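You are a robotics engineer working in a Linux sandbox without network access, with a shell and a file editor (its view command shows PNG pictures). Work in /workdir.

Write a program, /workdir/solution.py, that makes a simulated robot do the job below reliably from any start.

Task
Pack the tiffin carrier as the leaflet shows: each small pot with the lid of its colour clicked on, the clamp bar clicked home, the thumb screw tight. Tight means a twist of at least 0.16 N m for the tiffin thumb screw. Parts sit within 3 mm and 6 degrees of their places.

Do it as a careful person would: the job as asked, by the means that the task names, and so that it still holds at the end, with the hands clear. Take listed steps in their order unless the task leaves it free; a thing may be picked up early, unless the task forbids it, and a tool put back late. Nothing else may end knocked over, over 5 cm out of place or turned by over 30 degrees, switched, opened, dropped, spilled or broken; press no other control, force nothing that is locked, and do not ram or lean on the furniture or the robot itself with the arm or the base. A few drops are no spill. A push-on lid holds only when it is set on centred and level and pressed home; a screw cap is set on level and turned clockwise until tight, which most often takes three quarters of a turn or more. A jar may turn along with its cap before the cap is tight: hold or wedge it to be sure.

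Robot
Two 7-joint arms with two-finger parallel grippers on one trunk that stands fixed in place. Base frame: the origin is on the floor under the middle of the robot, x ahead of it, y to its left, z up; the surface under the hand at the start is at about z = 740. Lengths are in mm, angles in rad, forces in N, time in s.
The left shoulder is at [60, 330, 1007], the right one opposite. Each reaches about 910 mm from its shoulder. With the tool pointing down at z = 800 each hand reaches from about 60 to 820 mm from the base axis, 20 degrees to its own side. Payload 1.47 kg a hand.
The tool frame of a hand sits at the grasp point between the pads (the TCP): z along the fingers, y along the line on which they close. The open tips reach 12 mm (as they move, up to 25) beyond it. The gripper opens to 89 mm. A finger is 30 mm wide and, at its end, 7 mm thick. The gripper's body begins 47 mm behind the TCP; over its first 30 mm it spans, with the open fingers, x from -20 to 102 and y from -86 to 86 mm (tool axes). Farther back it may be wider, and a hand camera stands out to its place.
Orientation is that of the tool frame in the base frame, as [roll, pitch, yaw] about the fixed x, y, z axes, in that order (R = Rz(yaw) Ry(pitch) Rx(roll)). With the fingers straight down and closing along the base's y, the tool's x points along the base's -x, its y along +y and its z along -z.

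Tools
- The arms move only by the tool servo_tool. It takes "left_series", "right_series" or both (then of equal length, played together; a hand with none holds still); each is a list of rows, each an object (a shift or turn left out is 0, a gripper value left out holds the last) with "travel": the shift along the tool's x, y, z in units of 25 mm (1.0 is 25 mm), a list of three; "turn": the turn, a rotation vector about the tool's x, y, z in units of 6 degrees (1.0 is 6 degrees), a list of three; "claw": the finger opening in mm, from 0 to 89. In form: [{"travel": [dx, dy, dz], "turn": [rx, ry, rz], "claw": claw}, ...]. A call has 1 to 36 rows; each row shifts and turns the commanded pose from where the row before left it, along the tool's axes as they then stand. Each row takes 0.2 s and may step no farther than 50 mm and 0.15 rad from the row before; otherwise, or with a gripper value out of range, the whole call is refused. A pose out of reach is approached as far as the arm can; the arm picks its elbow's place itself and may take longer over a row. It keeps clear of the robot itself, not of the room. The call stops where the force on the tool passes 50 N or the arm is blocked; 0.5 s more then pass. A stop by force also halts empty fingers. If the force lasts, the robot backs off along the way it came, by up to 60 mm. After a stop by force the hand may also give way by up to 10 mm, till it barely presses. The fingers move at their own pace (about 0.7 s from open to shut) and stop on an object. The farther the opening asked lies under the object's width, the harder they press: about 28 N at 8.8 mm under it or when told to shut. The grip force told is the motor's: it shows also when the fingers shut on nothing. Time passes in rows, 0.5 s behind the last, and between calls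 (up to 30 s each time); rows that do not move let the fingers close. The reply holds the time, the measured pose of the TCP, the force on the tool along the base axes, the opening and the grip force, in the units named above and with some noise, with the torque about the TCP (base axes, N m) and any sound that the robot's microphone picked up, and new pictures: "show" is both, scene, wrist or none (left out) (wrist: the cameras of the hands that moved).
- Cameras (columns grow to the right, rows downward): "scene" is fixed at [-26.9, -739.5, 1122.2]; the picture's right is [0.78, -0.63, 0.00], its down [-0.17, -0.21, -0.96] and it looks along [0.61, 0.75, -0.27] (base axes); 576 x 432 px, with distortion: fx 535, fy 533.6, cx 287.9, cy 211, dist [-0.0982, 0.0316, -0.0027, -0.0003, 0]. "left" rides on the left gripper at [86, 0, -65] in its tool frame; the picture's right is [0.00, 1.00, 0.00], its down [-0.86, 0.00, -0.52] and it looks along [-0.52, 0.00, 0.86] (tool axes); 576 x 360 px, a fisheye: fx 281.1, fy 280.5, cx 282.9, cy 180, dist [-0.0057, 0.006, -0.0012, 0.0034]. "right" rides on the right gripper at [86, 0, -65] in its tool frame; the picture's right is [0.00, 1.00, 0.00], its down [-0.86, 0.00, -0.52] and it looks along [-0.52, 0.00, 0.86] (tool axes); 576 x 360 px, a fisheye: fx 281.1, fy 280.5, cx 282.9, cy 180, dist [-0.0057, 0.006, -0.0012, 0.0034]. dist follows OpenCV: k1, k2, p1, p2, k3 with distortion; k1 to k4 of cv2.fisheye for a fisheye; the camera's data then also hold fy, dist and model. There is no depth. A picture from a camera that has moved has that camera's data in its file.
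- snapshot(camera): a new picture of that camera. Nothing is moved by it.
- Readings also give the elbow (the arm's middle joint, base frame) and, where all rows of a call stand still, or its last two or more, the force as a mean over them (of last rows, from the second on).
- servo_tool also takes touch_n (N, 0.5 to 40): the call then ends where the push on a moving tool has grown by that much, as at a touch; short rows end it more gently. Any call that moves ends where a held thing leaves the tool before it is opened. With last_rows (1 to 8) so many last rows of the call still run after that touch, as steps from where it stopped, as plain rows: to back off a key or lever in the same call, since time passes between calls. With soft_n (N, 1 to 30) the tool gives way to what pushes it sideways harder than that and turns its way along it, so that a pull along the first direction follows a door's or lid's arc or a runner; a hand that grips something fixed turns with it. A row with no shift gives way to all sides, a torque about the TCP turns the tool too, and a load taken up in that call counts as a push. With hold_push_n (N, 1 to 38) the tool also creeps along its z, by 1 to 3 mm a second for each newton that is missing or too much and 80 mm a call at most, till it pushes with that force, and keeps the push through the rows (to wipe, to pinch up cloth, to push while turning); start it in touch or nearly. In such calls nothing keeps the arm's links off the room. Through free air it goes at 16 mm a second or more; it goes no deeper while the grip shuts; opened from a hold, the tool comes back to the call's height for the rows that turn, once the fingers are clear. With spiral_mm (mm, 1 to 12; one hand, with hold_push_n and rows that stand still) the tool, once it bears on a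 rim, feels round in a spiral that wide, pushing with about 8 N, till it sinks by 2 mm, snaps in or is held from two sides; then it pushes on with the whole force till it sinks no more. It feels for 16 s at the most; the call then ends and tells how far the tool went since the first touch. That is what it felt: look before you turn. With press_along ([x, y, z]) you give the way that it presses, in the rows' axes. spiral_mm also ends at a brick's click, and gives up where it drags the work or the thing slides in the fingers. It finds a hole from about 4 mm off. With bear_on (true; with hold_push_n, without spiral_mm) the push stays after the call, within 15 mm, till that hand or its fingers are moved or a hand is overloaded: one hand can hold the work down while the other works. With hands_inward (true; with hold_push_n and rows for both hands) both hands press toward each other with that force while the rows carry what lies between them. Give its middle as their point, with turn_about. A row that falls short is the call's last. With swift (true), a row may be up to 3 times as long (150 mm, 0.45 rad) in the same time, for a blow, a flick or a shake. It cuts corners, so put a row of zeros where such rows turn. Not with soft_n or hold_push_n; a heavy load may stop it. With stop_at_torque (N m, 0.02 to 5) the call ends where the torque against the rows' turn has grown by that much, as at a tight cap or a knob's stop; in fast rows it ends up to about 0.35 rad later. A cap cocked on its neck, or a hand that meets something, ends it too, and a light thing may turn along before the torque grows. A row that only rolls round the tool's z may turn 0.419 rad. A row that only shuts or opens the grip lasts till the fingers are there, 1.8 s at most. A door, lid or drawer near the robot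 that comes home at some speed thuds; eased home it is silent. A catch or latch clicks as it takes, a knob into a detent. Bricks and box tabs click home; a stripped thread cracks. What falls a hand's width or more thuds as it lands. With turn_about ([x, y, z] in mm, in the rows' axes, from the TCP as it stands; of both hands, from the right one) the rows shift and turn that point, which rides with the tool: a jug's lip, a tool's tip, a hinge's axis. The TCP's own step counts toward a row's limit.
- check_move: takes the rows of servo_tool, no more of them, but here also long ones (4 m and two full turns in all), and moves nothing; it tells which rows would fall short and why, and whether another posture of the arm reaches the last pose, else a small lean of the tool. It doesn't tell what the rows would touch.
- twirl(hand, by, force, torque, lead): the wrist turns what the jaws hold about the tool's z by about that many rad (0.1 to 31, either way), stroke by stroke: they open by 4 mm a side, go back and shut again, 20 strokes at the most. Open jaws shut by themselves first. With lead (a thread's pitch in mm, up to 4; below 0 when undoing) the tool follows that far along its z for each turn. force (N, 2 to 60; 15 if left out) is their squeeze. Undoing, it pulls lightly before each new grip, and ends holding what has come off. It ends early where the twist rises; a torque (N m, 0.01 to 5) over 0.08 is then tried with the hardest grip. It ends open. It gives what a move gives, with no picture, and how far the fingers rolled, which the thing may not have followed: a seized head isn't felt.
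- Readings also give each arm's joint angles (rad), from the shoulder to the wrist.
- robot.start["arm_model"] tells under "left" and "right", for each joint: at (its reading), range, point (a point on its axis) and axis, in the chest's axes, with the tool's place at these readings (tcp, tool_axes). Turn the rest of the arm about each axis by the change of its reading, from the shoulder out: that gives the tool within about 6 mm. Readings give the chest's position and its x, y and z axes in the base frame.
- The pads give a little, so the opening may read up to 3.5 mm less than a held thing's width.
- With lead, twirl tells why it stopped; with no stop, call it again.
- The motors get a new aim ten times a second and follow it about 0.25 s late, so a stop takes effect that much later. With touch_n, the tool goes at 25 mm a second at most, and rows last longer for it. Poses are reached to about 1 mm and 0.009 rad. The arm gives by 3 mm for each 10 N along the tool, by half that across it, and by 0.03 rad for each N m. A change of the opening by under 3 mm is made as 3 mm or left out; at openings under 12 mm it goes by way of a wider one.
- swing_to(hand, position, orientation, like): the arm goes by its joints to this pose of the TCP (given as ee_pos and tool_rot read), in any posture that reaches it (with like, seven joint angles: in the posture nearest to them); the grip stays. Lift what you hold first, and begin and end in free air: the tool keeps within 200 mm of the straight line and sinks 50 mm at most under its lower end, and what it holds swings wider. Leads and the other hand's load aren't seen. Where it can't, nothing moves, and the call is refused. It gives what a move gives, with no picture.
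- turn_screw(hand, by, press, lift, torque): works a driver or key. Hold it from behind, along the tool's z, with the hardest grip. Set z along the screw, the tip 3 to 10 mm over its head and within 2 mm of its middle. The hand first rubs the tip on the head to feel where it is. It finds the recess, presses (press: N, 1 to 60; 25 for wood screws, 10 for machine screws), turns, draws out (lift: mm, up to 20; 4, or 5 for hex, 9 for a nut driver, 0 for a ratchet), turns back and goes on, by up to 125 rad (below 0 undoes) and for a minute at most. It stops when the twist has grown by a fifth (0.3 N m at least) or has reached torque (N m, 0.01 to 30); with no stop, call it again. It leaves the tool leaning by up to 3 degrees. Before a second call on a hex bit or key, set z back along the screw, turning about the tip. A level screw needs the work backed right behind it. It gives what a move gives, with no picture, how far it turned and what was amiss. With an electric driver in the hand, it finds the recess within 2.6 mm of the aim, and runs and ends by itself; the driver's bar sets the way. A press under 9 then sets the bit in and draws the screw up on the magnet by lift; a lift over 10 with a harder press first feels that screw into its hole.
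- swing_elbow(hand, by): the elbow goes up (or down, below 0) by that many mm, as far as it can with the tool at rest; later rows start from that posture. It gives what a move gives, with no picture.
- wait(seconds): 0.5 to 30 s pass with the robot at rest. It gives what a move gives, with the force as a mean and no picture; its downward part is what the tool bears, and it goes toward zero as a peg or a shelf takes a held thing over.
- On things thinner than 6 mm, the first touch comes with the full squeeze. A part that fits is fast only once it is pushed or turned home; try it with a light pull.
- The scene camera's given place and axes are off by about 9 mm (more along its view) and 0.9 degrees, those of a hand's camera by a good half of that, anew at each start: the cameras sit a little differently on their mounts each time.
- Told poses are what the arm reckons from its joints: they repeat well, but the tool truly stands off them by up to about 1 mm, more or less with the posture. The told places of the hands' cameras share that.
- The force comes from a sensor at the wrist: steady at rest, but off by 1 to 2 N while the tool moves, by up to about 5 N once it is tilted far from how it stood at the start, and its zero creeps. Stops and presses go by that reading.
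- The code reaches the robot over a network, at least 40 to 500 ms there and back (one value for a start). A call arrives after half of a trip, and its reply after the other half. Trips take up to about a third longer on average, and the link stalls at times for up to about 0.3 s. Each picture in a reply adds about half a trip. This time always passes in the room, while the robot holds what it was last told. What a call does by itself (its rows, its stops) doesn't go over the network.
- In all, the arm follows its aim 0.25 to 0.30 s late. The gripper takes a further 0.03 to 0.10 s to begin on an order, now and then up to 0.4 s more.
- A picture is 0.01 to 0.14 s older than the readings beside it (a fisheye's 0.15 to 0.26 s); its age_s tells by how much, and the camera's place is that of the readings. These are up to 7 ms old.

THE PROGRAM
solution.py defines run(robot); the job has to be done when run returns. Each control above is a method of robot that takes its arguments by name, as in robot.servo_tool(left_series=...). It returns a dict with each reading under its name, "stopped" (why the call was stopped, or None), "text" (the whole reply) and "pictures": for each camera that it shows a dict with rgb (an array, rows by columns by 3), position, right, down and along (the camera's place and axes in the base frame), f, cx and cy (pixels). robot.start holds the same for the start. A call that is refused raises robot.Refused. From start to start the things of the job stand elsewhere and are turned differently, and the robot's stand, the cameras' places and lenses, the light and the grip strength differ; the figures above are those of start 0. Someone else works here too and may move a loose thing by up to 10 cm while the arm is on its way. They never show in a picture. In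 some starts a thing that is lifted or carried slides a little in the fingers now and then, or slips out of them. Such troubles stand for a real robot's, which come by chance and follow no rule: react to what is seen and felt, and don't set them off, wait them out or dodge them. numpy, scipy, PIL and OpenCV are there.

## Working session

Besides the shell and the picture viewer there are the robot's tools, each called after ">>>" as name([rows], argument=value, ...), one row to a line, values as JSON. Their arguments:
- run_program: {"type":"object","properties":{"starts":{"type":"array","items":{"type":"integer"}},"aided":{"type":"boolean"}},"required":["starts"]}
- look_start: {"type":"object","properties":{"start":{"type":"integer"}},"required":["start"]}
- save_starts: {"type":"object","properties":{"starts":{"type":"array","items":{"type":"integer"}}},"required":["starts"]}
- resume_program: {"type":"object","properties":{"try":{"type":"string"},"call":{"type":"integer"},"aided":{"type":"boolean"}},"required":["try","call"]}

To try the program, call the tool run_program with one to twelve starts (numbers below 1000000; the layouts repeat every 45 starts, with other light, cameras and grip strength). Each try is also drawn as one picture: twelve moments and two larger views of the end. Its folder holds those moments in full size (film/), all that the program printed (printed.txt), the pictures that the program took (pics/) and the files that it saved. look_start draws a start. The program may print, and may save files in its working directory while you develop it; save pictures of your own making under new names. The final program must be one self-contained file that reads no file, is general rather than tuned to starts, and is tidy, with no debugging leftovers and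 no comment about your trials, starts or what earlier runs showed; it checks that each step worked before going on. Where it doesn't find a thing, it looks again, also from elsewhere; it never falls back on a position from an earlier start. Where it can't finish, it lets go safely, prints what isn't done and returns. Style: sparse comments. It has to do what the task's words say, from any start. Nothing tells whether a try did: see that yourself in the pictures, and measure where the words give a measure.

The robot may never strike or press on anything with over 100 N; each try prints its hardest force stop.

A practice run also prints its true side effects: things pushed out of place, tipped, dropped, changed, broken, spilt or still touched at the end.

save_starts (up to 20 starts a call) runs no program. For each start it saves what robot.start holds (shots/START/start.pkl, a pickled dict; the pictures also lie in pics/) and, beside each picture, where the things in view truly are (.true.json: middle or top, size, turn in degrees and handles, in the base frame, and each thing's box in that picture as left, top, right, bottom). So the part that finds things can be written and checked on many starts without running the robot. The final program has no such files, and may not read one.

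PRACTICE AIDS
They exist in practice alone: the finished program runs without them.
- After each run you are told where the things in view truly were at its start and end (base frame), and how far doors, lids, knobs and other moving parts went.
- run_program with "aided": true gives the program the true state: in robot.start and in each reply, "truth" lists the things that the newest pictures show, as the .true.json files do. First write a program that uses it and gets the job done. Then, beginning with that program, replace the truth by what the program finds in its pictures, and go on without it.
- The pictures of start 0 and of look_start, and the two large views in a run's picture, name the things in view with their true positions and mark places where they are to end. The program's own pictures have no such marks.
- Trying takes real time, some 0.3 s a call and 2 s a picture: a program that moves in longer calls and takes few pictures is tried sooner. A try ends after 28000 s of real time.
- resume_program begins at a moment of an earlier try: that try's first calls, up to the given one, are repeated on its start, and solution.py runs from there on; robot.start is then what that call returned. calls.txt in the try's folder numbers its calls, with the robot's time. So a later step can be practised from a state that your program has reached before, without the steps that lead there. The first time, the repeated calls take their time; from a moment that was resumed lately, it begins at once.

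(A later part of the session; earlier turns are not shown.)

```bash
cd /workdir && cat src/a_head.py src/b_dims.py src/c_arm.py src/g_things.py
```

```text
"""Packs the tiffin carrier in the order of its leaflet. Lengths in mm, angles in rad, base frame."""
import copy
from collections import namedtuple
from functools import lru_cache

import cv2
import numpy as np
from scipy.spatial.transform import Rotation

rad, norm = np.radians, np.linalg.norm
UP = np.array([0.0, 0.0, 1.0])
DOWN = np.diag([-1.0, 1.0, -1.0])


class Trouble(Exception):
    """A step has gone wrong; it may be tried again."""


def turn(vector):
    return cv2.Rodrigues(np.asarray(vector, float))[0]


def rotvec(R):
    return Rotation.from_matrix(R).as_rotvec()


def spin(angle):
    return turn(UP * angle)


def heading(angle):
    return np.array([np.cos(angle), np.sin(angle), 0.0])


def bearing(v):
    return np.arctan2(v[1], v[0])


def wrap(angle, period=2 * np.pi):
    return (angle + period / 2) % period - period / 2


def unit(v):
    return v / norm(v)


def at(p, z):
    return np.array([p[0], p[1], z], float)


def down(yaw):
    """Fingers down, the camera looking towards this bearing."""
    return spin(yaw) @ DOWN


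def yaw_of(R):
    return bearing(R[:, 1]) - np.pi / 2


def align(a, b):
    """The smallest turn that takes direction a to direction b."""
    axis = np.cross(a, b)
    return turn(axis / max(norm(axis), 1e-9) * np.arctan2(norm(axis), a @ b))


def angle_between(R, other):
    return norm(rotvec(R.T @ other))


def tip_depth(opening):
    """How far the finger tips reach beyond the TCP."""
    return float(np.interp(opening, [0, 20, 34, 42, 60, 75, 89], [24.4, 25.1, 24.6, 23.8, 21.0, 17.3, 12.2]))


BOARD, TABLE, OVERHEAD, CRUISE = 752.0, 740.0, 971.0, 1010.0
TIN_RADIUS, TIN_WALL, TIN_HEIGHT, TIN_PITCH, TIN_FLOOR, LUG_TOP = 57.3, 56.2, 45.0, 40.0, 5.0, 38.3
BASE_HEIGHT, FRAME_HEIGHT = 6.3, 209.0
COMPARTMENT, CAP_SEAT, BAR_SEAT, SCREW_LOOSE, SCREW_TIGHT = 33.0, 16.0, 197.0, 34.5, 27.0
# In the frame's axes: the board's middle and half size. In the board's: the screw's holder and the bar's rests.
BOARD_MIDDLE, BOARD_HALF = np.array([0.0, -50.0, 0.0]), np.array([430.0, 165.0])
FIXTURES = [(385, -60, 22, 15), (305, 85, 12, 22), (385, 85, 12, 22)]


# ---------------------------------------------------------------- arms

UPRIGHT = [-0.2, -0.5, 0.0, 2.15, 0.0, 1.5, 0.0]


class Arm:
    def __init__(self, robot, side, state):
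        self.robot, self.side, self.state = robot, side, state
        model = robot.start['arm_model'][side]
        chest = np.array(robot.start['chest position'])
        self.rest, self.limits = np.array(model['at']), np.array(model['range'])
        self.points = np.array(model['point']) + chest
        self.axes = np.array([unit(np.array(a)) for a in model['axis']])
        self.tcp = np.array(model['tcp']) + chest
        self.tool = Rotation.from_matrix(np.array(model['tool_axes']).T).as_matrix()
        self.shoulder, self.sign = self.points[0], 1 if side == 'left' else -1
        self.mount, self.wood, self.snapped = np.zeros(7), WOOD, False
        self.aim = self.p, self.R

    def reading(self, name):
        return np.array(self.state[f'{self.side}_{name}'], float)

    p = property(lambda self: self.reading('ee_pos'))
    R = property(lambda self: Rotation.from_euler('xyz', self.reading('tool_rot')).as_matrix())
    q = property(lambda self: self.reading('joint angles'))
    width = property(lambda self: float(self.reading('width')))
    force = property(lambda self: self.reading('ft_force'))

    def call(self, control, **args):
        reply = getattr(self.robot, control)(**args)
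        self.state.update(reply)
        self.snapped |= 'snap' in reply['text']
        if control != 'servo_tool':
            self.aim = self.p, self.R
        return reply

    def roll(self, p, R):
        """The wrist's roll away from the middle of its range."""
        return wrap(yaw_of(R) - bearing(p - self.shoulder) - np.pi)

    def spare(self, p):
        """How much farther out the hand could reach at this place."""
        return np.interp(p[2], [770, 900, 960, 1030, 1100], [718, 702, 686, 658, 620]) - norm((p - self.shoulder)[:2])

    def within(self, p):
        return p + min(0, self.spare(p)) * heading(bearing(p - self.shoulder))

    def chain(self, q):
        R, t, points, axes = np.eye(3), np.zeros(3), [], []
        for point, axis, change in zip(self.points, self.axes, q - self.rest):
            points.append(R @ point + t)
            axes.append(R @ axis)
            step = turn(axis * change)
            R, t = R @ step, t + R @ (point - step @ point)
        return R @ self.tcp + t, R @ self.tool, np.array(points), np.array(axes)

    def solve(self, p, R, q):
        """Joint angles near q for this pose, the last joint unbounded; None if out of reach."""
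        q = q.copy()
        for _ in range(40):
            here, axes_here, points, axes = self.chain(q)
            error = np.r_[(p - here) / 300, rotvec(R @ axes_here.T)]
            if norm(error) < 1e-3:
                return q
            J = np.c_[np.cross(axes, here - points) / 300, axes].T
            step = J.T @ np.linalg.solve(J @ J.T + 2e-3 * np.eye(6), error)
            q += step * min(1, 0.4 / np.abs(step).max())
            q[:6] = np.clip(q[:6], self.limits[:6, 0], self.limits[:6, 1])
        return None

    def path(self, p, R, step=45.0, laps=0):
        """Poses along a straight line, the turn split into a lean and a roll about the tool's z."""
        p0, R0 = self.aim
        lean = rotvec(align(R0[:, 2], R[:, 2]))
        roll = rotvec((turn(lean) @ R0).T @ R)[2] + 2 * np.pi * laps
        n = int(max(1, np.ceil(norm(p - p0) / step), np.ceil(np.hypot(norm(lean), roll) / 0.14)))
        return [(p0 + (p - p0) * s, turn(lean * s) @ R0 @ spin(roll * s)) for s in np.arange(1, n + 1) / n]

    def follow(self, poses, q):
        for p, R in poses[len(poses) % 3 or 3:][::3] + poses[-1:]:
            q = self.solve(p, R, q)
            if q is None:
                break
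        return q

    def play(self, poses, claw=None, **options):
        """Rows count from the commanded pose, which the reading strays from a little: the aim keeps track of it."""
        for first in range(0, len(poses), 36):
            (p0, R0), rows = self.aim, []
            for p, R in poses[first:first + 36]:
                rows.append({'travel': (R0.T @ (p - p0) / 25).tolist(), 'turn': (rotvec(R0.T @ R) / rad(6)).tolist()})
                p0, R0 = p, R
            if claw is not None:
                rows[0]['claw'] = float(claw)
            reply = self.rows(rows, **options)
            self.aim = self.p, self.R
            if reply['stopped']:
                break
            if norm(self.p - p) < 1.6 and angle_between(R, self.R) < 0.015:
                self.aim = p + 0.3 * (self.p - p), R @ turn(0.3 * rotvec(R.T @ self.R))
        return reply

    def rows(self, rows, **options):
        return self.call('servo_tool', **{self.side + '_series': rows}, **options)

    def go(self, p, R=None, step=45.0, claw=None, **options):
        """Straight to a pose, rolling the way that keeps the last joint within its range."""
        p, R = np.array(p, float), self.R if R is None else R
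        laps = 0
        if angle_between(self.R, R) > 0.1 or norm((p - self.p)[:2]) > 30:
            q = self.follow(self.path(p, R), self.q)
            if q is not None and abs(q[6]) > np.pi:
                _, tool, _, axes = self.chain(q)
                laps = -int(np.sign(q[6] * (axes[6] @ tool[:, 2])))
        return self.play(self.path(p, R, step, laps), claw, **options)

    def move(self, p, R=None, **options):
        """A move through free air."""
        stopped = self.go(p, R, **options)['stopped']
        if stopped:
            raise Trouble(stopped)

    def rise(self, z, step=30.0):
        if self.p[2] < z - 2:
            if self.spare(at(self.p, z)) < 0 and self.p[2] < 840:
                self.move(at(self.p, 860), step=step)
            self.move(self.within(at(self.p, z)), step=step)

    def retire(self):
        """Out of the other arm's way, with the elbow straight up."""
        self.rise(1075)
        try:
            self.call('swing_to', hand=self.side, position=[310, 390 * self.sign, 1090], orientation=[np.pi, 0, 0], like=UPRIGHT)
        except self.robot.Refused:
            self.move([320, 340 * self.sign, 1090], down(np.pi))

    def travel(self, p, R, **options):
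        """Over the carrier to a pose at least as high. An elbow that has strayed towards the wall is set right first."""
        if self.sign * (self.reading('elbow') - self.shoulder)[1] > 150 or abs(self.q[0]) > 2.4:
            self.retire()
        self.rise(CRUISE)
        self.move(self.within(p), R, **options)

    def settle(self, p, R):
        for _ in range(3):
            if norm(self.p - p) < 0.8 and angle_between(self.R, R) < 0.006:
                break
            self.move(p, R)

    def feel(self, p, R, step, force):
        """Moves till it touches something; tells whether it did."""
        stopped = self.go(p, R, step=step, touch_n=force)['stopped']
        if stopped and 'as was asked' not in stopped:
            raise Trouble(stopped)
        return bool(stopped)

    def grip(self, opening):
        return self.rows([{'claw': float(np.clip(opening, 0, 89))}])

    def press(self, force):
        """From a light touch, pushes down till something snaps or the force is reached, and comes back.

        The arm gives way askew under an upright load, so the rows lead along that way and nothing is dragged.
        """
        tcp, _, points, axes = self.chain(self.q)
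        J = np.cross(axes, tcp - UP * tip_depth(self.width) - points)
        way = J.T @ J[:, 2]
        travel, rest, steps = self.R.T @ way / way[2] * 2 / 25, self.force[2] - 2, 0
        while steps < 18 and not self.snapped and self.force[2] - rest < force:
            self.rows([{'travel': (-travel).tolist()}, {}])
            steps += 1
        self.rows([{'travel': travel.tolist()}] * steps + [{}])
        self.aim = self.p, self.R

    def look(self):
        return View(self.rows([{}], show='wrist')['pictures'][self.side], self)


# ---------------------------------------------------------------- things

YAWS = rad(np.arange(0, 360, 10))
Grasp = namedtuple('Grasp', 'p R opening direct cost')


class Thing:
    """A loose part. Its origin is the middle of its underside; depth is how far the finger tips go below its top."""
    free, loose, gripped, slid = 'xy', 'xyzab', 'xy', 'xyzb'
    offset, rest, round = 0.0, 0.0, True

    def __init__(self, name, colour=None):
        self.name, self.colour = name, colour
        self.p, self.R, self.leeway = None, np.eye(3), 2.0

    def take(self, fit):
        self.p, self.R = fit.p, fit.R

    def blocks(self):
        """Upright cylinders (x, y, top, radius) that hold it."""
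        return [(*self.p[:2], self.p[2] + self.height + self.radius * norm(self.R[:2, 2]), self.radius)]

    def hull(self):
        return np.vstack([arc(self.radius + 2, z, 'step', spacing=self.radius / 4)[0] for z in (-1, self.height + 1)])

    def rests(self):
        """The ways it can be set down."""
        return [spin(yaw) for yaw in YAWS[::3]]

    def cue(self, views, points):
        return colour_map(views, points, self.colour, self.radius - 2, (2, self.height - 2))

    def share(self, views, colour, points):
        return average(views, [view.painted(colour) for view in views], points.reshape(1, -1, 3))[0]

    def likeness(self, views, fit):
        inside = fit.p + arc(0.75 * self.radius, self.height / 2, 'step')[0] @ fit.R.T
        return min(1.0, 3 * self.share(views, self.colour, inside))

    def fit(self, views, p, R=None, free=None, reaches=(8, 4, 2.5, 2)):
        return Fit(views, self.shape, p, R, free or self.free, reaches)

    def guesses(self, views, p, inside):
        """Fits for each way it may rest there: on the board, on the table, or tipped over the board's edge."""
        fits = [self.fit(views, at(p, BOARD))] if inside > -12 else []
        if inside < 20 - self.radius:
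            fits.append(self.fit(views, at(p, TABLE)))
        if -self.radius - 10 < inside < 5:
            fits.append(self.fit(views, at(p, BOARD - 4), free=self.loose).doubted())
        return fits

    def grasp(self, point, R, offset, depth, direct=True, cost=0.0, opening=None):
        opening = opening or self.width + 12
        return Grasp(point - R @ [offset, 0, tip_depth(self.width) - depth], R, opening, direct, cost)

    def grasps(self):
        top, tilt = self.p + self.R[:, 2] * self.height, align(UP, self.R[:, 2])
        for yaw in YAWS:
            yield self.grasp(top, tilt @ down(yaw), self.offset, self.depth)
            for lean in rad([-30, -15, 15, 30]):
                yield self.grasp(top, tilt @ down(yaw) @ turn([0, lean, 0]), -7 * np.sign(lean), self.depth - 2, False, 8 * abs(lean))


class Pot(Thing):
    radius, height, shape = 17.0, 24.0, staticmethod(pot_shape)
    width, squeeze, opening, depth = 34.0, 29.0, 39.0, 9.5


class Cap(Thing):
    radius, height, shape = 20.0, 11.6, staticmethod(cap_shape)
    width, squeeze, opening, depth = 39.5, 33.0, 44.0, 9.0


class Laddoo(Thing):
    radius, height, shape, loose, slid = 17.0, 32.0, staticmethod(laddoo_shape), 'xyz', 'xyz'
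    width, squeeze, opening, depth = 32.3, 30.6, 36.0, 19.5

    def cue(self, views, points):
        return colour_map(views, points, self.colour, 14, (15,))


class Lid(Thing):
    radius, height, shape, slid = 59.0, 26.0, staticmethod(lid_shape), 'xzb'
    width, squeeze, opening, depth = 24.0, 0.0, 35.0, 13.5

    def blocks(self):
        return [(*self.p[:2], self.p[2] + 12 + 59 * norm(self.R[:2, 2]), 59), (*self.p[:2], self.p[2] + 26, 12)]

    def cue(self, views, points):
        return edge_maps(views, points, [arc(58.6, 7.2, 'step')])[0]

    def likeness(self, views, fit):
        rings = np.array([fit.p + arc(r, z, 'step', spacing=r / 3)[0][:16] @ fit.R.T for r, z in ((6, 25), (45, 9))])
        knob, plate = average(views, [view.colour[..., 0] for view in views], rings)
        return float(np.clip(2.5 * (1 - knob / (plate + 1)), 0, 1))


class Frame(Thing):
    radius, height, free, shape = 60.0, FRAME_HEIGHT, 'xyc', staticmethod(frame_shape())

    def cue(self, views, points):
        return edge_maps(views, points, [arc(58, BASE_HEIGHT, 'step')])[0]


class Tin(Thing):
    radius, height, free, shape, gripped, slid = 59.0, TIN_HEIGHT, 'xyc', staticmethod(tin_shape), 'zabc', 'zabc'
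    width, squeeze, opening, depth, round = 5.7, 0.0, 16.0, 16.0, False

    def blocks(self):
        return super().blocks() + [(*(self.p + self.R @ [end * 63, 0, 41]), 14) for end in (-1, 1)]

    def hull(self):
        return np.vstack([super().hull(), [(x, y, z) for x in (-73, 73) for y in (-13, 13) for z in (25, 40)]])

    def cue(self, views, points):
        return np.maximum(*(weight * edge_maps(views, points + UP * z, tin_rim(None))[0] for weight, z in ((1, 0), (0.8, 6))))

    def fit(self, views, p, R=None, free=None, reaches=(8, 4, 2.5, 2)):
        if R is not None:
            return super().fit(views, p, R, free, reaches)
        rim = Fit(views, tin_rim, p, None, free or 'xy', reaches)
        turns = np.array([(rim.R @ spin(yaw)).T for yaw in rad(np.arange(0, 180, 0.75))])
        lugs = np.array([(end * x, y, LUG_TOP) for end in (-1, 1) for x in range(63, 71) for y in (-10.8, 10.8)])
        best = ridges(views, rim.p + lugs @ turns, 4 * turns[:, 1:2]).argmax()
        return super().fit(views, rim.p, turns[best].T, (free or 'xy') + 'c', (2.5, 2))

    def likeness(self, views, fit):
        inside = fit.p + ground(UP * 36, 24) @ fit.R.T
        red, yellow = (self.share(views, colour, inside) for colour in ('red', 'yellow'))
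        if self.colour:
            return float(np.clip(3 * yellow if self.colour == 'yellow' else 3 * red - yellow, 0, 1))
        ways = np.array([fit.R @ heading(rad(angle)) for angle in (45, 135, 225, 315)])
        walls = fit.p + fit.R[:, 2] * 17 + ways[:, None] * np.arange(6, 45)[:, None]
        divided = np.clip(np.median(ridges(views, walls, 3.5 * np.roll(ways, 1, 0)[:, None])) / 0.06 - 0.3, 0, 1)
        return float(np.clip(1 - 3 * max(red, yellow), 0, 1) * (divided if 'divided' in self.name else 1 - divided))

    def grasps(self):
        """By the wall, about midway between the lugs."""
        for side in (-90, 90):
            for off in (0, -15, 15, -45, 45):
                angle = rad(side + off)
                rim = self.p + self.R @ at(TIN_WALL * heading(angle), TIN_HEIGHT)
                for way in (-1, 1):
                    R = self.R @ down(angle + way * np.pi / 2)
                    yield self.grasp(rim, R, 0, self.depth, abs(off) < 20, abs(off) / 5, 20)


class Bar(Thing):
    radius, height, free, shape, gripped, slid = 69.0, 16.0, 'xyc', staticmethod(bar_shape), 'xyc', 'xyzbc'
    width, squeeze, opening, depth, round = 21.9, 0.0, 34.0, 13.0, False
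    yaws = rad(np.arange(0, 180, 7.5))

    def blocks(self):
        return [(*(self.p + self.R @ [x, 0, 16]), 15) for x in np.linspace(-58, 58, 7)]

    def hull(self):
        return np.array([(x, y, z) for x in (-70, 0, 70) for y in (-14, 14) for z in (0, 16)], float)

    def cue(self, views, points):
        return edge_maps(views, points + UP * 6, bar_shape(UP * 300), self.yaws).max(0)

    def likeness(self, views, fit):
        return 1.0

    def guesses(self, views, p, inside):
        maps = edge_maps(views, ground(p + UP * 6, 80), bar_shape(UP * 300), self.yaws)
        R = spin(self.yaws[maps[:, 40, 40].argmax()])
        fits = [self.fit(views, at(p, z), R, reaches=(5, 3, 2)) for z in (BOARD + 10, BOARD, TABLE)]
        best = max(fits, key=lambda fit: fit.score)
        return fits + [self.fit(views, best.p, best.R, 'xyzabc', (4, 2.5, 2)).doubted()]

    def grasps(self):
        for yaw in (0, np.pi):
            for lean in rad([0, -20, 20]):
                R = self.R @ down(yaw) @ turn([0, lean, 0])
                yield self.grasp(self.p + self.R[:, 2] * 16, R, 0, self.depth - 15 * abs(lean), not lean, 8 * abs(lean))


class Screw(Thing):
    """Its origin is the middle of its head, and its z points away from the shank."""
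    radius, height, free, shape = 16.0, 15.0, 'xyc', staticmethod(screw_shape)
    squeeze, rest = 0.0, 14.8
    upended = property(lambda self: self.R[2, 2] < -0.9)
    width = property(lambda self: 8.0 if self.upended else 29.7)

    def blocks(self):
        return [(*(self.p - self.R[:, 2] * s + UP * r), r) for s, r in ((0, 16), (18, 6), (27, 6))]

    def hull(self):
        return np.vstack([arc(r, z, 'step')[0] for r, z in ((17, 8), (17, -8), (6, -32))])

    def rests(self):
        return [R @ turn([0, pitch, 0]) for R in super().rests() for pitch in (-np.pi / 2, np.pi / 2)]

    def cue(self, views, points):
        return colour_map(views, points, self.colour, 11, (8, 18))

    def likeness(self, views, fit):
        return min(1.0, 1.5 * self.share(views, self.colour, fit.p - fit.R[:, 2] * np.arange(0, 29, 2)[:, None]))

    def guesses(self, views, p, inside):
        """Lying level, leaning on its tip, on its head or in its holder."""
        layers, fits = [view.painted(self.colour) for view in views], []
        for floor in [z for z, may in ((BOARD, inside > -12), (TABLE, inside < 10)) if may]:
            for height, slope in ((14.8, 0), (16.4, 0.445)):
                head = at(p, floor + height)
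                ways = np.array([unit(heading(angle) + UP * slope) for angle in rad(np.arange(0, 360, 6))])
                shank = average(views, layers, head - ways[:, None] * np.arange(12, 30, 1.5)[:, None])
                fits += [self.fit(views, head, align(UP, ways[best])) for best in peaks(shank, ways, 0.7, 2, 0.05)]
            fits.append(self.fit(views, at(p, floor + 7), DOWN, 'xy'))
        fits.append(self.fit(views, at(p, BOARD + 29), None, 'xy').doubted())
        if inside > 30:
            return fits
        best = max(fits, key=lambda fit: fit.score * self.likeness(views, fit))
        loose = self.fit(views, best.p, best.R, 'xyzabc', (6, 3, 2)).doubted()
        return fits + [loose] if norm(loose.p - best.p) < 8 else fits

    def grasps(self):
        """By the head with the camera on the head's side, so that a level hand sets it upright."""
        axis = self.R[:, 2]
        if abs(axis[2]) > 0.9:
            for yaw in YAWS:
                if self.upended:
                    yield self.grasp(self.p - 24 * axis, down(yaw) @ turn([0, rad(-35), 0]), -2, 4, False)
                else:
                    yield self.grasp(self.p, down(yaw), 0, 5)
            return
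        for way in (-1, 1):
            for lean in rad([0, -25, -12, 15, 30, 45]):
                R = down(bearing(way * axis)) @ turn([0, lean, 0])
                direct = way < 0 and np.arccos(axis[2]) - lean < rad(97)
                yield self.grasp(self.p, R, 7 * way, 6, direct, 8 * abs(lean))
```

```bash
cd /workdir && cat src/d_view.py src/e_shapes.py src/f_maps.py
```

```text
# ---------------------------------------------------------------- pictures

CAMERA_AT = np.array([86.3, 0.0, -64.2])
CAMERA_AXES = np.array([[0, 1, 0], [-0.856, 0, -0.517], [-0.517, 0, 0.856]]).T
OPPONENT = np.array([[0.58, 0.58, 0.58], [1.4, -1.4, 0], [0.8, 0.8, -1.6]], np.float32).T
# Tints are log(R/G), log(G/B), balanced on the board's wood. Colours: least and most hue, least saturation.
WOOD = np.array([0.19, 0.2])
COLOURS = {'red': (-45, 25, 0.2), 'orange': (48, 65.5, 0.55), 'yellow': (66, 100, 0.42), 'green': (105, 180, 0.24)}


def sample(image, pixels):
    flat = np.asarray(pixels, np.float32).reshape(pixels.shape[0], -1, 2)
    values = cv2.remap(image, flat[..., 0], flat[..., 1], cv2.INTER_LINEAR, borderValue=0)
    return values.reshape(pixels.shape[:-1] + image.shape[2:])


class View:
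    """A hand camera's picture; its place follows from the tool's pose and the arm's mount estimate."""

    def __init__(self, picture, arm):
        self.arm, self.p, self.width = arm, arm.p, arm.width
        self.rgb = cv2.GaussianBlur(picture['rgb'].astype(np.float32), (0, 0), 0.6)
        self.colour = self.rgb @ OPPONENT
        self.tint, self.paints = -np.diff(np.log(self.rgb + 8), axis=2), {}
        told = np.array([picture[k] for k in ('right', 'down', 'along')]).T
        self.told_axes = Rotation.from_matrix(told).as_matrix()
        self.R = Rotation.from_matrix(told @ CAMERA_AXES.T).as_matrix()
        self.focal = np.array([picture['f'], picture.get('fy', picture['f'])])
        self.middle = np.array([picture['cx'], picture['cy']])
        self.dist = np.r_[np.array(picture['dist'], float)[:4][::-1], 1.0]
        self.clear = self.clear_pixels()

    @property
    def eye(self):
        return self.p + self.R @ (CAMERA_AT + self.arm.mount[3:6])

    @property
    def axes(self):
        return self.told_axes @ turn(self.arm.mount[:3])

    def project(self, points):
        d = (np.asarray(points, float) - self.eye) @ self.axes
        r = np.hypot(d[..., 0], d[..., 1]) + 1e-9
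        angle = np.arctan2(r, d[..., 2])
        stretch = angle * np.polyval(self.dist, np.minimum(angle, 1.3) ** 2) / r * (1 + self.arm.mount[6])
        return d[..., :2] * stretch[..., None] * self.focal + self.middle

    def read(self, layer, points):
        """The layer's values at these points, and how well each point is seen."""
        pixels = self.project(points)
        weight = (sample(self.clear, pixels) > 0.99) * np.clip((620 - norm(points - self.eye, axis=-1)) / 250, 0, 1)
        return sample(layer, pixels), weight.astype(np.float32)

    def painted(self, colour):
        if colour not in self.paints:
            least, most, saturation = COLOURS[colour]
            u, v = np.moveaxis(self.tint - self.arm.wood + WOOD, 2, 0)
            hue = np.degrees(np.arctan2(v, u))
            share = (hue > least) * (hue < most) * np.clip((np.hypot(u, v) - saturation) / 0.12 + 0.5, 0, 1)
            self.paints[colour] = share.astype(np.float32)
        return self.paints[colour]

    def blank(self, mask, points):
        points = points[(points - self.eye) @ self.axes[:, 2] > 0.1 * norm(points - self.eye, axis=1)]
        if len(points) > 2:
            cv2.fillConvexPoly(mask, cv2.convexHull(self.project(points).astype(np.int32)), 0)

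    def without(self, points):
        """This view with the body that spans these points masked out."""
        view = copy.copy(self)
        view.clear = self.clear.copy()
        self.blank(view.clear, points)
        return view

    def clear_pixels(self):
        """Where the picture shows the room rather than the fingers or the lens's dark corners."""
        rows, columns = self.rgb.shape[:2]
        clear = np.zeros((rows, columns), np.uint8)
        cv2.circle(clear, tuple(self.middle.astype(int).tolist()), 280, 1, -1)
        clear[[0, 1, -2, -1]] = clear[:, [0, 1, -2, -1]] = 0
        half, tip = self.width / 2, tip_depth(self.width)
        margin = 1.0 if self.arm.mount.any() else 5.0
        for side in (-1, 1):
            pad = [(x * (15 + margin), side * (half + y), tip + z) for x in (-1, 1)
                   for y, z in ((-margin, margin), (7 + margin, margin), (-margin, -40), (12 + margin, -40))]
            link = [(x * (16 + margin), side * y, z) for x in (-1, 1)
                    for y, z in ((half, tip - 38), (half + 32, tip - 38), (half + 40, tip - 52), (0, -55), (50, -75))]
            for part in (pad, link):
                self.blank(clear, self.p + np.array(part) @ self.R.T)
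        return clear.astype(np.float32)

    def seek(self, points, tangents, kind, reach):
        """The edge nearest to each point of a curve: its pixel, the curve's normal and the edge's strength."""
        pixels = self.project(points)
        along = self.project(points + tangents * 0.1) - pixels
        along /= norm(along, axis=1, keepdims=True) + 1e-9
        normal = along[:, ::-1] * [1, -1]
        zoom = np.ones(len(points))
        if kind == 'ridge':
            zoom = np.clip(0.8 * self.focal[0] / norm(points - self.eye, axis=1), 1, 2.5)
        offsets = np.arange(-reach - 2, reach + 2.1, 0.5)
        grid = pixels[:, None] + (normal * zoom[:, None])[:, None] * offsets[:, None]
        profile = sum(sample(self.colour, grid + along[:, None] * k) for k in (-1, 0, 1)) / 3
        if kind == 'ridge':
            light = profile[..., 0]
            response = light[:, 4:-4] - 0.7 * np.maximum(light[:, :-8], light[:, 8:]) \
                - 0.3 * np.minimum(light[:, :-8], light[:, 8:])
        else:
            change = profile[:, 5:-3] - profile[:, 3:-5]
            response = norm(change * ([0.3, 1, 1] if kind == 'hue' else [1, 1, 1]), axis=2)
        offsets = offsets[4:-4]
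        peaks = (response[:, 1:-1] >= response[:, :-2]) & (response[:, 1:-1] > response[:, 2:])
        merit = response[:, 1:-1] * peaks * np.exp(-0.7 * (offsets[1:-1] / reach) ** 2)
        best, row = merit.argmax(1) + 1, np.arange(len(points))
        low, top, high = (response[row, best + k] for k in (-1, 0, 1))
        shift = offsets[best] + 0.25 * np.clip((high - low) / np.maximum(2 * top - low - high, 1e-6), -1, 1)
        found = pixels + normal * (shift * zoom)[:, None]
        seen = sample(self.clear, np.stack([pixels, found], 1)).min(1) > 0.99
        strength = np.where(merit.max(1) > 0, np.clip(top / 12, 0, 1), 0)
        return found[seen], normal[seen], strength[seen], seen


# ---------------------------------------------------------------- outlines
# A shape gives its visible curves (points, tangents, kind of edge) for an eye in the thing's own frame.

def arc(radius, z, kind, middle=0.0, half=np.pi, spacing=2.5):
    angles = middle + np.linspace(-half, half, int(max(6, 2 * half * radius / spacing)), endpoint=False)
    cos, sin = np.cos(angles), np.sin(angles)
    return np.c_[radius * cos, radius * sin, np.full(len(cos), z)], np.c_[-sin, cos, 0 * cos], kind


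def line(a, b, kind='step', spacing=2.5):
    a, b = np.array(a, float), np.array(b, float)
    s = np.linspace(0.1, 0.9, int(max(2, norm(b - a) / spacing)))[:, None]
    return a + (b - a) * s, np.tile(unit(b - a), (len(s), 1)), kind


def drum(eye, radius, bottom, top, kind, crease=False):
    """The silhouette of a cylinder."""
    towards, half = bearing(eye), np.arccos(min(1, radius / max(norm(eye[:2]), 1e-6)))
    spacing = min(2.5, radius / 10)
    curves = [arc(radius, z, kind, towards + np.pi, np.pi - half, spacing) for z, faces in
              ((top, eye[2] > top), (bottom, eye[2] < bottom)) if faces]
    if half > 0.1:
        curves += [arc(radius, z, kind, towards, half, spacing) for z, faces in
                   ((top, eye[2] > top), (bottom, eye[2] < bottom)) if crease or not faces]
        curves += [line(at(radius * heading(towards + a), bottom), at(radius * heading(towards + a), top), kind, spacing)
                   for a in (-half, half)]
    return curves


def residuals(marks, R, p):
    return np.concatenate([((view.project(p + points @ R.T) - found) * normal).sum(1) * weight
                           for view, points, found, normal, weight in marks])


def adjust(misfit, x, scale, stiffness):
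    """One robust least-squares step from x, each unknown drawn to zero by its stiffness."""
    error = misfit(x)
    J = np.stack([(misfit(x + 0.05 * nudge) - error) / 0.05 for nudge in np.eye(len(x))], 1)
    step = np.zeros(len(x))
    for _ in range(12):
        weighted = J.T / (1 + ((error + J @ step) / scale) ** 2)
        step = -np.linalg.solve(weighted @ J + stiffness * np.eye(len(x)), weighted @ error + stiffness * x)
    return x + step


class Fit:
    """A shape's pose, fitted to the edges in some views. It may shift along x, y, z and turn about them: a, b, c."""

    def __init__(self, views, shape, p, R=None, free='xy', reaches=(8, 4, 2.5, 2), axes=np.eye(3), pivot=0.0):
        self.p, self.R, self.axes, self.pivot = np.array(p, float), np.eye(3) if R is None else R, axes, pivot
        self.score, self.count, self.marks = 0.0, 0, []
        index = ['xyzabc'.index(letter) for letter in free]
        for reach in reaches:
            self.marks = self.gather(views, shape, reach)
            self.count = sum(len(mark[1]) for mark in self.marks)
            if self.count < 12:
                self.score = 0.0
                return
            x = adjust(lambda x: residuals(self.marks, *self.moved(index, x)), np.zeros(len(index)), reach / 4, 0.02)
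            self.R, self.p = self.moved(index, x)
            weight = np.concatenate([mark[4] for mark in self.marks])
            self.score = np.mean(weight * (np.abs(residuals(self.marks, self.R, self.p)) < 0.9 * weight))

    def doubted(self):
        """Marks the fit down, so that one with fewer freedoms wins where it does about as well."""
        self.score -= 0.06
        return self

    def moved(self, index, x):
        change = np.zeros(6)
        change[index] = x
        R = turn(self.axes @ change[3:] / 50) @ self.R
        return R, self.p + self.axes @ change[:3] + (self.R[:, 2] - R[:, 2]) * self.pivot

    def gather(self, views, shape, reach):
        marks = []
        for view in views:
            curves, own = shape(self.R.T @ (view.eye - self.p)), []
            for kind in sorted({curve[2] for curve in curves}):
                points, tangents = (np.vstack([curve[k] for curve in curves if curve[2] == kind]) for k in (0, 1))
                found, normal, weight, seen = view.seek(self.p + points @ self.R.T, tangents @ self.R.T, kind, reach)
                own.append((points[seen], found, normal, weight))
            marks.append((view, *map(np.concatenate, zip(*own))))
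        return [mark for mark in marks if len(mark[1])]


def tin_rim(eye):
    return [arc(TIN_RADIUS, TIN_HEIGHT, 'ridge')]


def tin_lugs(eye):
    curves = []
    for end in (-1, 1):
        slope = -end * unit(eye - [end * 65, 0, LUG_TOP])[[0, 2]]
        start = 60.5 + (TIN_HEIGHT - LUG_TOP + 1) * max(0, slope[0] / abs(slope[1]))
        if start < 67:
            curves += [line([end * start, y, LUG_TOP], [end * 71, y, LUG_TOP], 'ridge', 0.7) for y in (-10.8, 10.8)]
    return curves


def tin_shape(eye):
    return tin_rim(eye) + tin_lugs(eye)


def frame_shape(level=0.0):
    """The frame's outline above this height; the uprights stand on its x axis."""
    def shape(eye):
        curves = [] if level else [arc(58, BASE_HEIGHT, 'step')]
        for end in (-1, 1):
            corners = np.array([[end * x, y, 0] for x in (61.3, 64.3) for y in (-7.5, 7.5)])
            angles = [wrap(bearing(corner - eye) - bearing(corners.mean(0) - eye)) for corner in corners]
            for corner in corners[[np.argmin(angles), np.argmax(angles)]]:
                curves.append(line(at(corner, level + 5), at(corner, 198), 'step', 2.5 if not level else 1.5))
            curves.append(line([end * 62.8, -4.5, FRAME_HEIGHT], [end * 62.8, 4.5, FRAME_HEIGHT], 'ridge', 0.7))
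        return curves
    return shape


def pot_shape(eye):
    return drum(eye, 16.9, 1.7, 24.1, 'hue') + [arc(16.2, 24, 'ridge', bearing(eye), 1.3, 1.2)]


def pot_rim(eye):
    return [arc(16.2, 24, 'ridge', spacing=1.2)]


def cap_shape(eye):
    return drum(eye, 19.6, 0.8, 11.6, 'hue')


def cap_top(eye):
    return [arc(19.4, 11.6, 'step', spacing=1.5)]


def laddoo_shape(eye):
    middle = np.array([0, 0, 15.3])
    distance = norm(eye - middle)
    points, tangents, kind = arc(16.8 * np.sqrt(1 - (16.8 / distance) ** 2), 16.8 ** 2 / distance, 'hue', spacing=1.5)
    R = align(UP, unit(eye - middle))
    return [(middle + points @ R.T, tangents @ R.T, kind)]


def lid_shape(eye):
    return [arc(58.6, 7.2, 'step')] + drum(eye, 11.2, 10.5, 25.3, 'step')


def bar_shape(eye):
    curves = [arc(5.1, 16, 'step', spacing=1), arc(11, 16, 'step', bearing(eye) + np.pi, 1.2, 1)]
    for end in (-1, 1):
        curves += [line([end * x, -y, 12], [end * x, y, 12], spacing=1) for x, y in ((68.5, 11.8), (65.4, 8.6), (60.3, 8.6))]
        for side in (-1, 1):
            curves += [line([end * a, side * y, 12], [end * b, side * y, 12], spacing=1.5)
                       for a, b, y in ((12, 57, 8.6), (56, 68.5, 11.8))]
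    return curves


def screw_shape(eye):
    """Origin in the middle of the head, z away from the shank."""
    curves = screw_head(eye)
    for points, tangents, kind in drum(eye, 3.9, -30.5, -12, 'hue'):
        through = points + (eye - points) * ((-7 - points[:, 2]) / (eye[2] - points[:, 2] + 1e-6))[:, None]
        seen = (points[:, 2] < -12.5) & ((eye[2] < -7) | (norm(through[:, :2], axis=1) > 16))
        if seen.any():
            curves.append((points[seen], tangents[seen], kind))
    return curves


def screw_head(eye):
    return drum(eye, 14.45, -6.7, 6.7, 'hue')


def board_shape(eye):
    corners = [np.r_[BOARD_HALF * signs, 0] for signs in ((1, 1), (1, -1), (-1, -1), (-1, 1))]
    return [line(a, b, 'hue', 8) for a, b in zip(corners, corners[1:] + corners[:1])]


# ---------------------------------------------------------------- maps of where a thing may lie

CELL = 2.0


def ground(middle, half):
    x, y = (m + np.arange(-h, h + 1, CELL) for m, h in zip(middle[:2], np.broadcast_to(half, 2)))
    return np.stack(np.broadcast_arrays(x[:, None], y[None], middle[2]), -1)


def correlate(image, kernel):
    return cv2.filter2D(image.astype(np.float32), -1, kernel.astype(np.float32), borderType=cv2.BORDER_CONSTANT)


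def edge_maps(views, points, curves, yaws=(0.0,)):
    """How well the edges, seen from above, follow a flat outline laid at each point, for each yaw."""
    outline, tangents = (np.vstack([curve[k] for curve in curves]) for k in (0, 1))
    layers = 0
    for view in views:
        image, weight = view.read(view.colour, points + UP * outline[:, 2].mean())
        weight = cv2.erode(weight, np.ones((3, 3)))
        along_x, along_y = np.gradient(image, axis=(0, 1))
        edge = ((along_x + 1j * along_y) ** 2).sum(-1)
        edge *= weight / (np.abs(edge) + 60)
        layers = layers + np.dstack([edge.real, edge.imag, weight])
    layers = cv2.GaussianBlur(layers, (0, 0), 1.0)
    size, maps = int(norm(outline[:, :2], axis=1).max() / CELL) + 1, []
    for yaw in yaws:
        cells = np.round((outline @ spin(yaw).T)[:, :2] / CELL).astype(int) + size
        angle = 2 * (bearing(tangents.T) + yaw)
        kernel = np.zeros((2 * size + 1, 2 * size + 1, 3))
        np.add.at(kernel, tuple(cells.T), np.c_[-np.cos(angle), -np.sin(angle), np.ones(len(angle))] / len(angle))
        real, imaginary, weight = (correlate(layers[..., k], kernel[..., k]) for k in range(3))
        maps.append((real + imaginary) / (weight + 0.3))
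    return np.array(maps)


def colour_map(views, points, colour, radius, levels):
    """How much of a stack of discs at each point has this colour."""
    disc = norm(ground(np.zeros(3), 20), axis=-1) <= radius
    votes = weights = 0
    for view in views:
        layer = view.painted(colour)
        for level in levels:
            image, weight = view.read(layer, points + UP * level)
            votes, weights = votes + image * weight, weights + weight
    return correlate(votes, disc) / (correlate(weights, disc) + 0.2 * disc.sum() * len(levels))


def peaks(score, points, apart, count, least):
    score = score.copy()
    for _ in range(count):
        best = np.unravel_index(score.argmax(), score.shape)
        if score[best] < least:
            return
        yield best
        score[norm(points - points[best], axis=-1) < apart] = 0


def average(views, layers, points):
    """The weighted mean over the views of a layer along the last axis but one of the points."""
    values, weights = zip(*(view.read(layer, points) for view, layer in zip(views, layers)))
    return (np.array(values) * weights).sum((0, -1)) / (np.sum(weights, (0, -1)) + 1e-3)


def ridges(views, points, across):
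    """How much brighter each row of points is than what lies beside it."""
    light = [view.colour[..., 0] for view in views]
    on, left, right = (average(views, light, points + k * across) for k in (0, -1, 1))
    return (on - (left + right) / 2) / (np.median(on) + 10)
```

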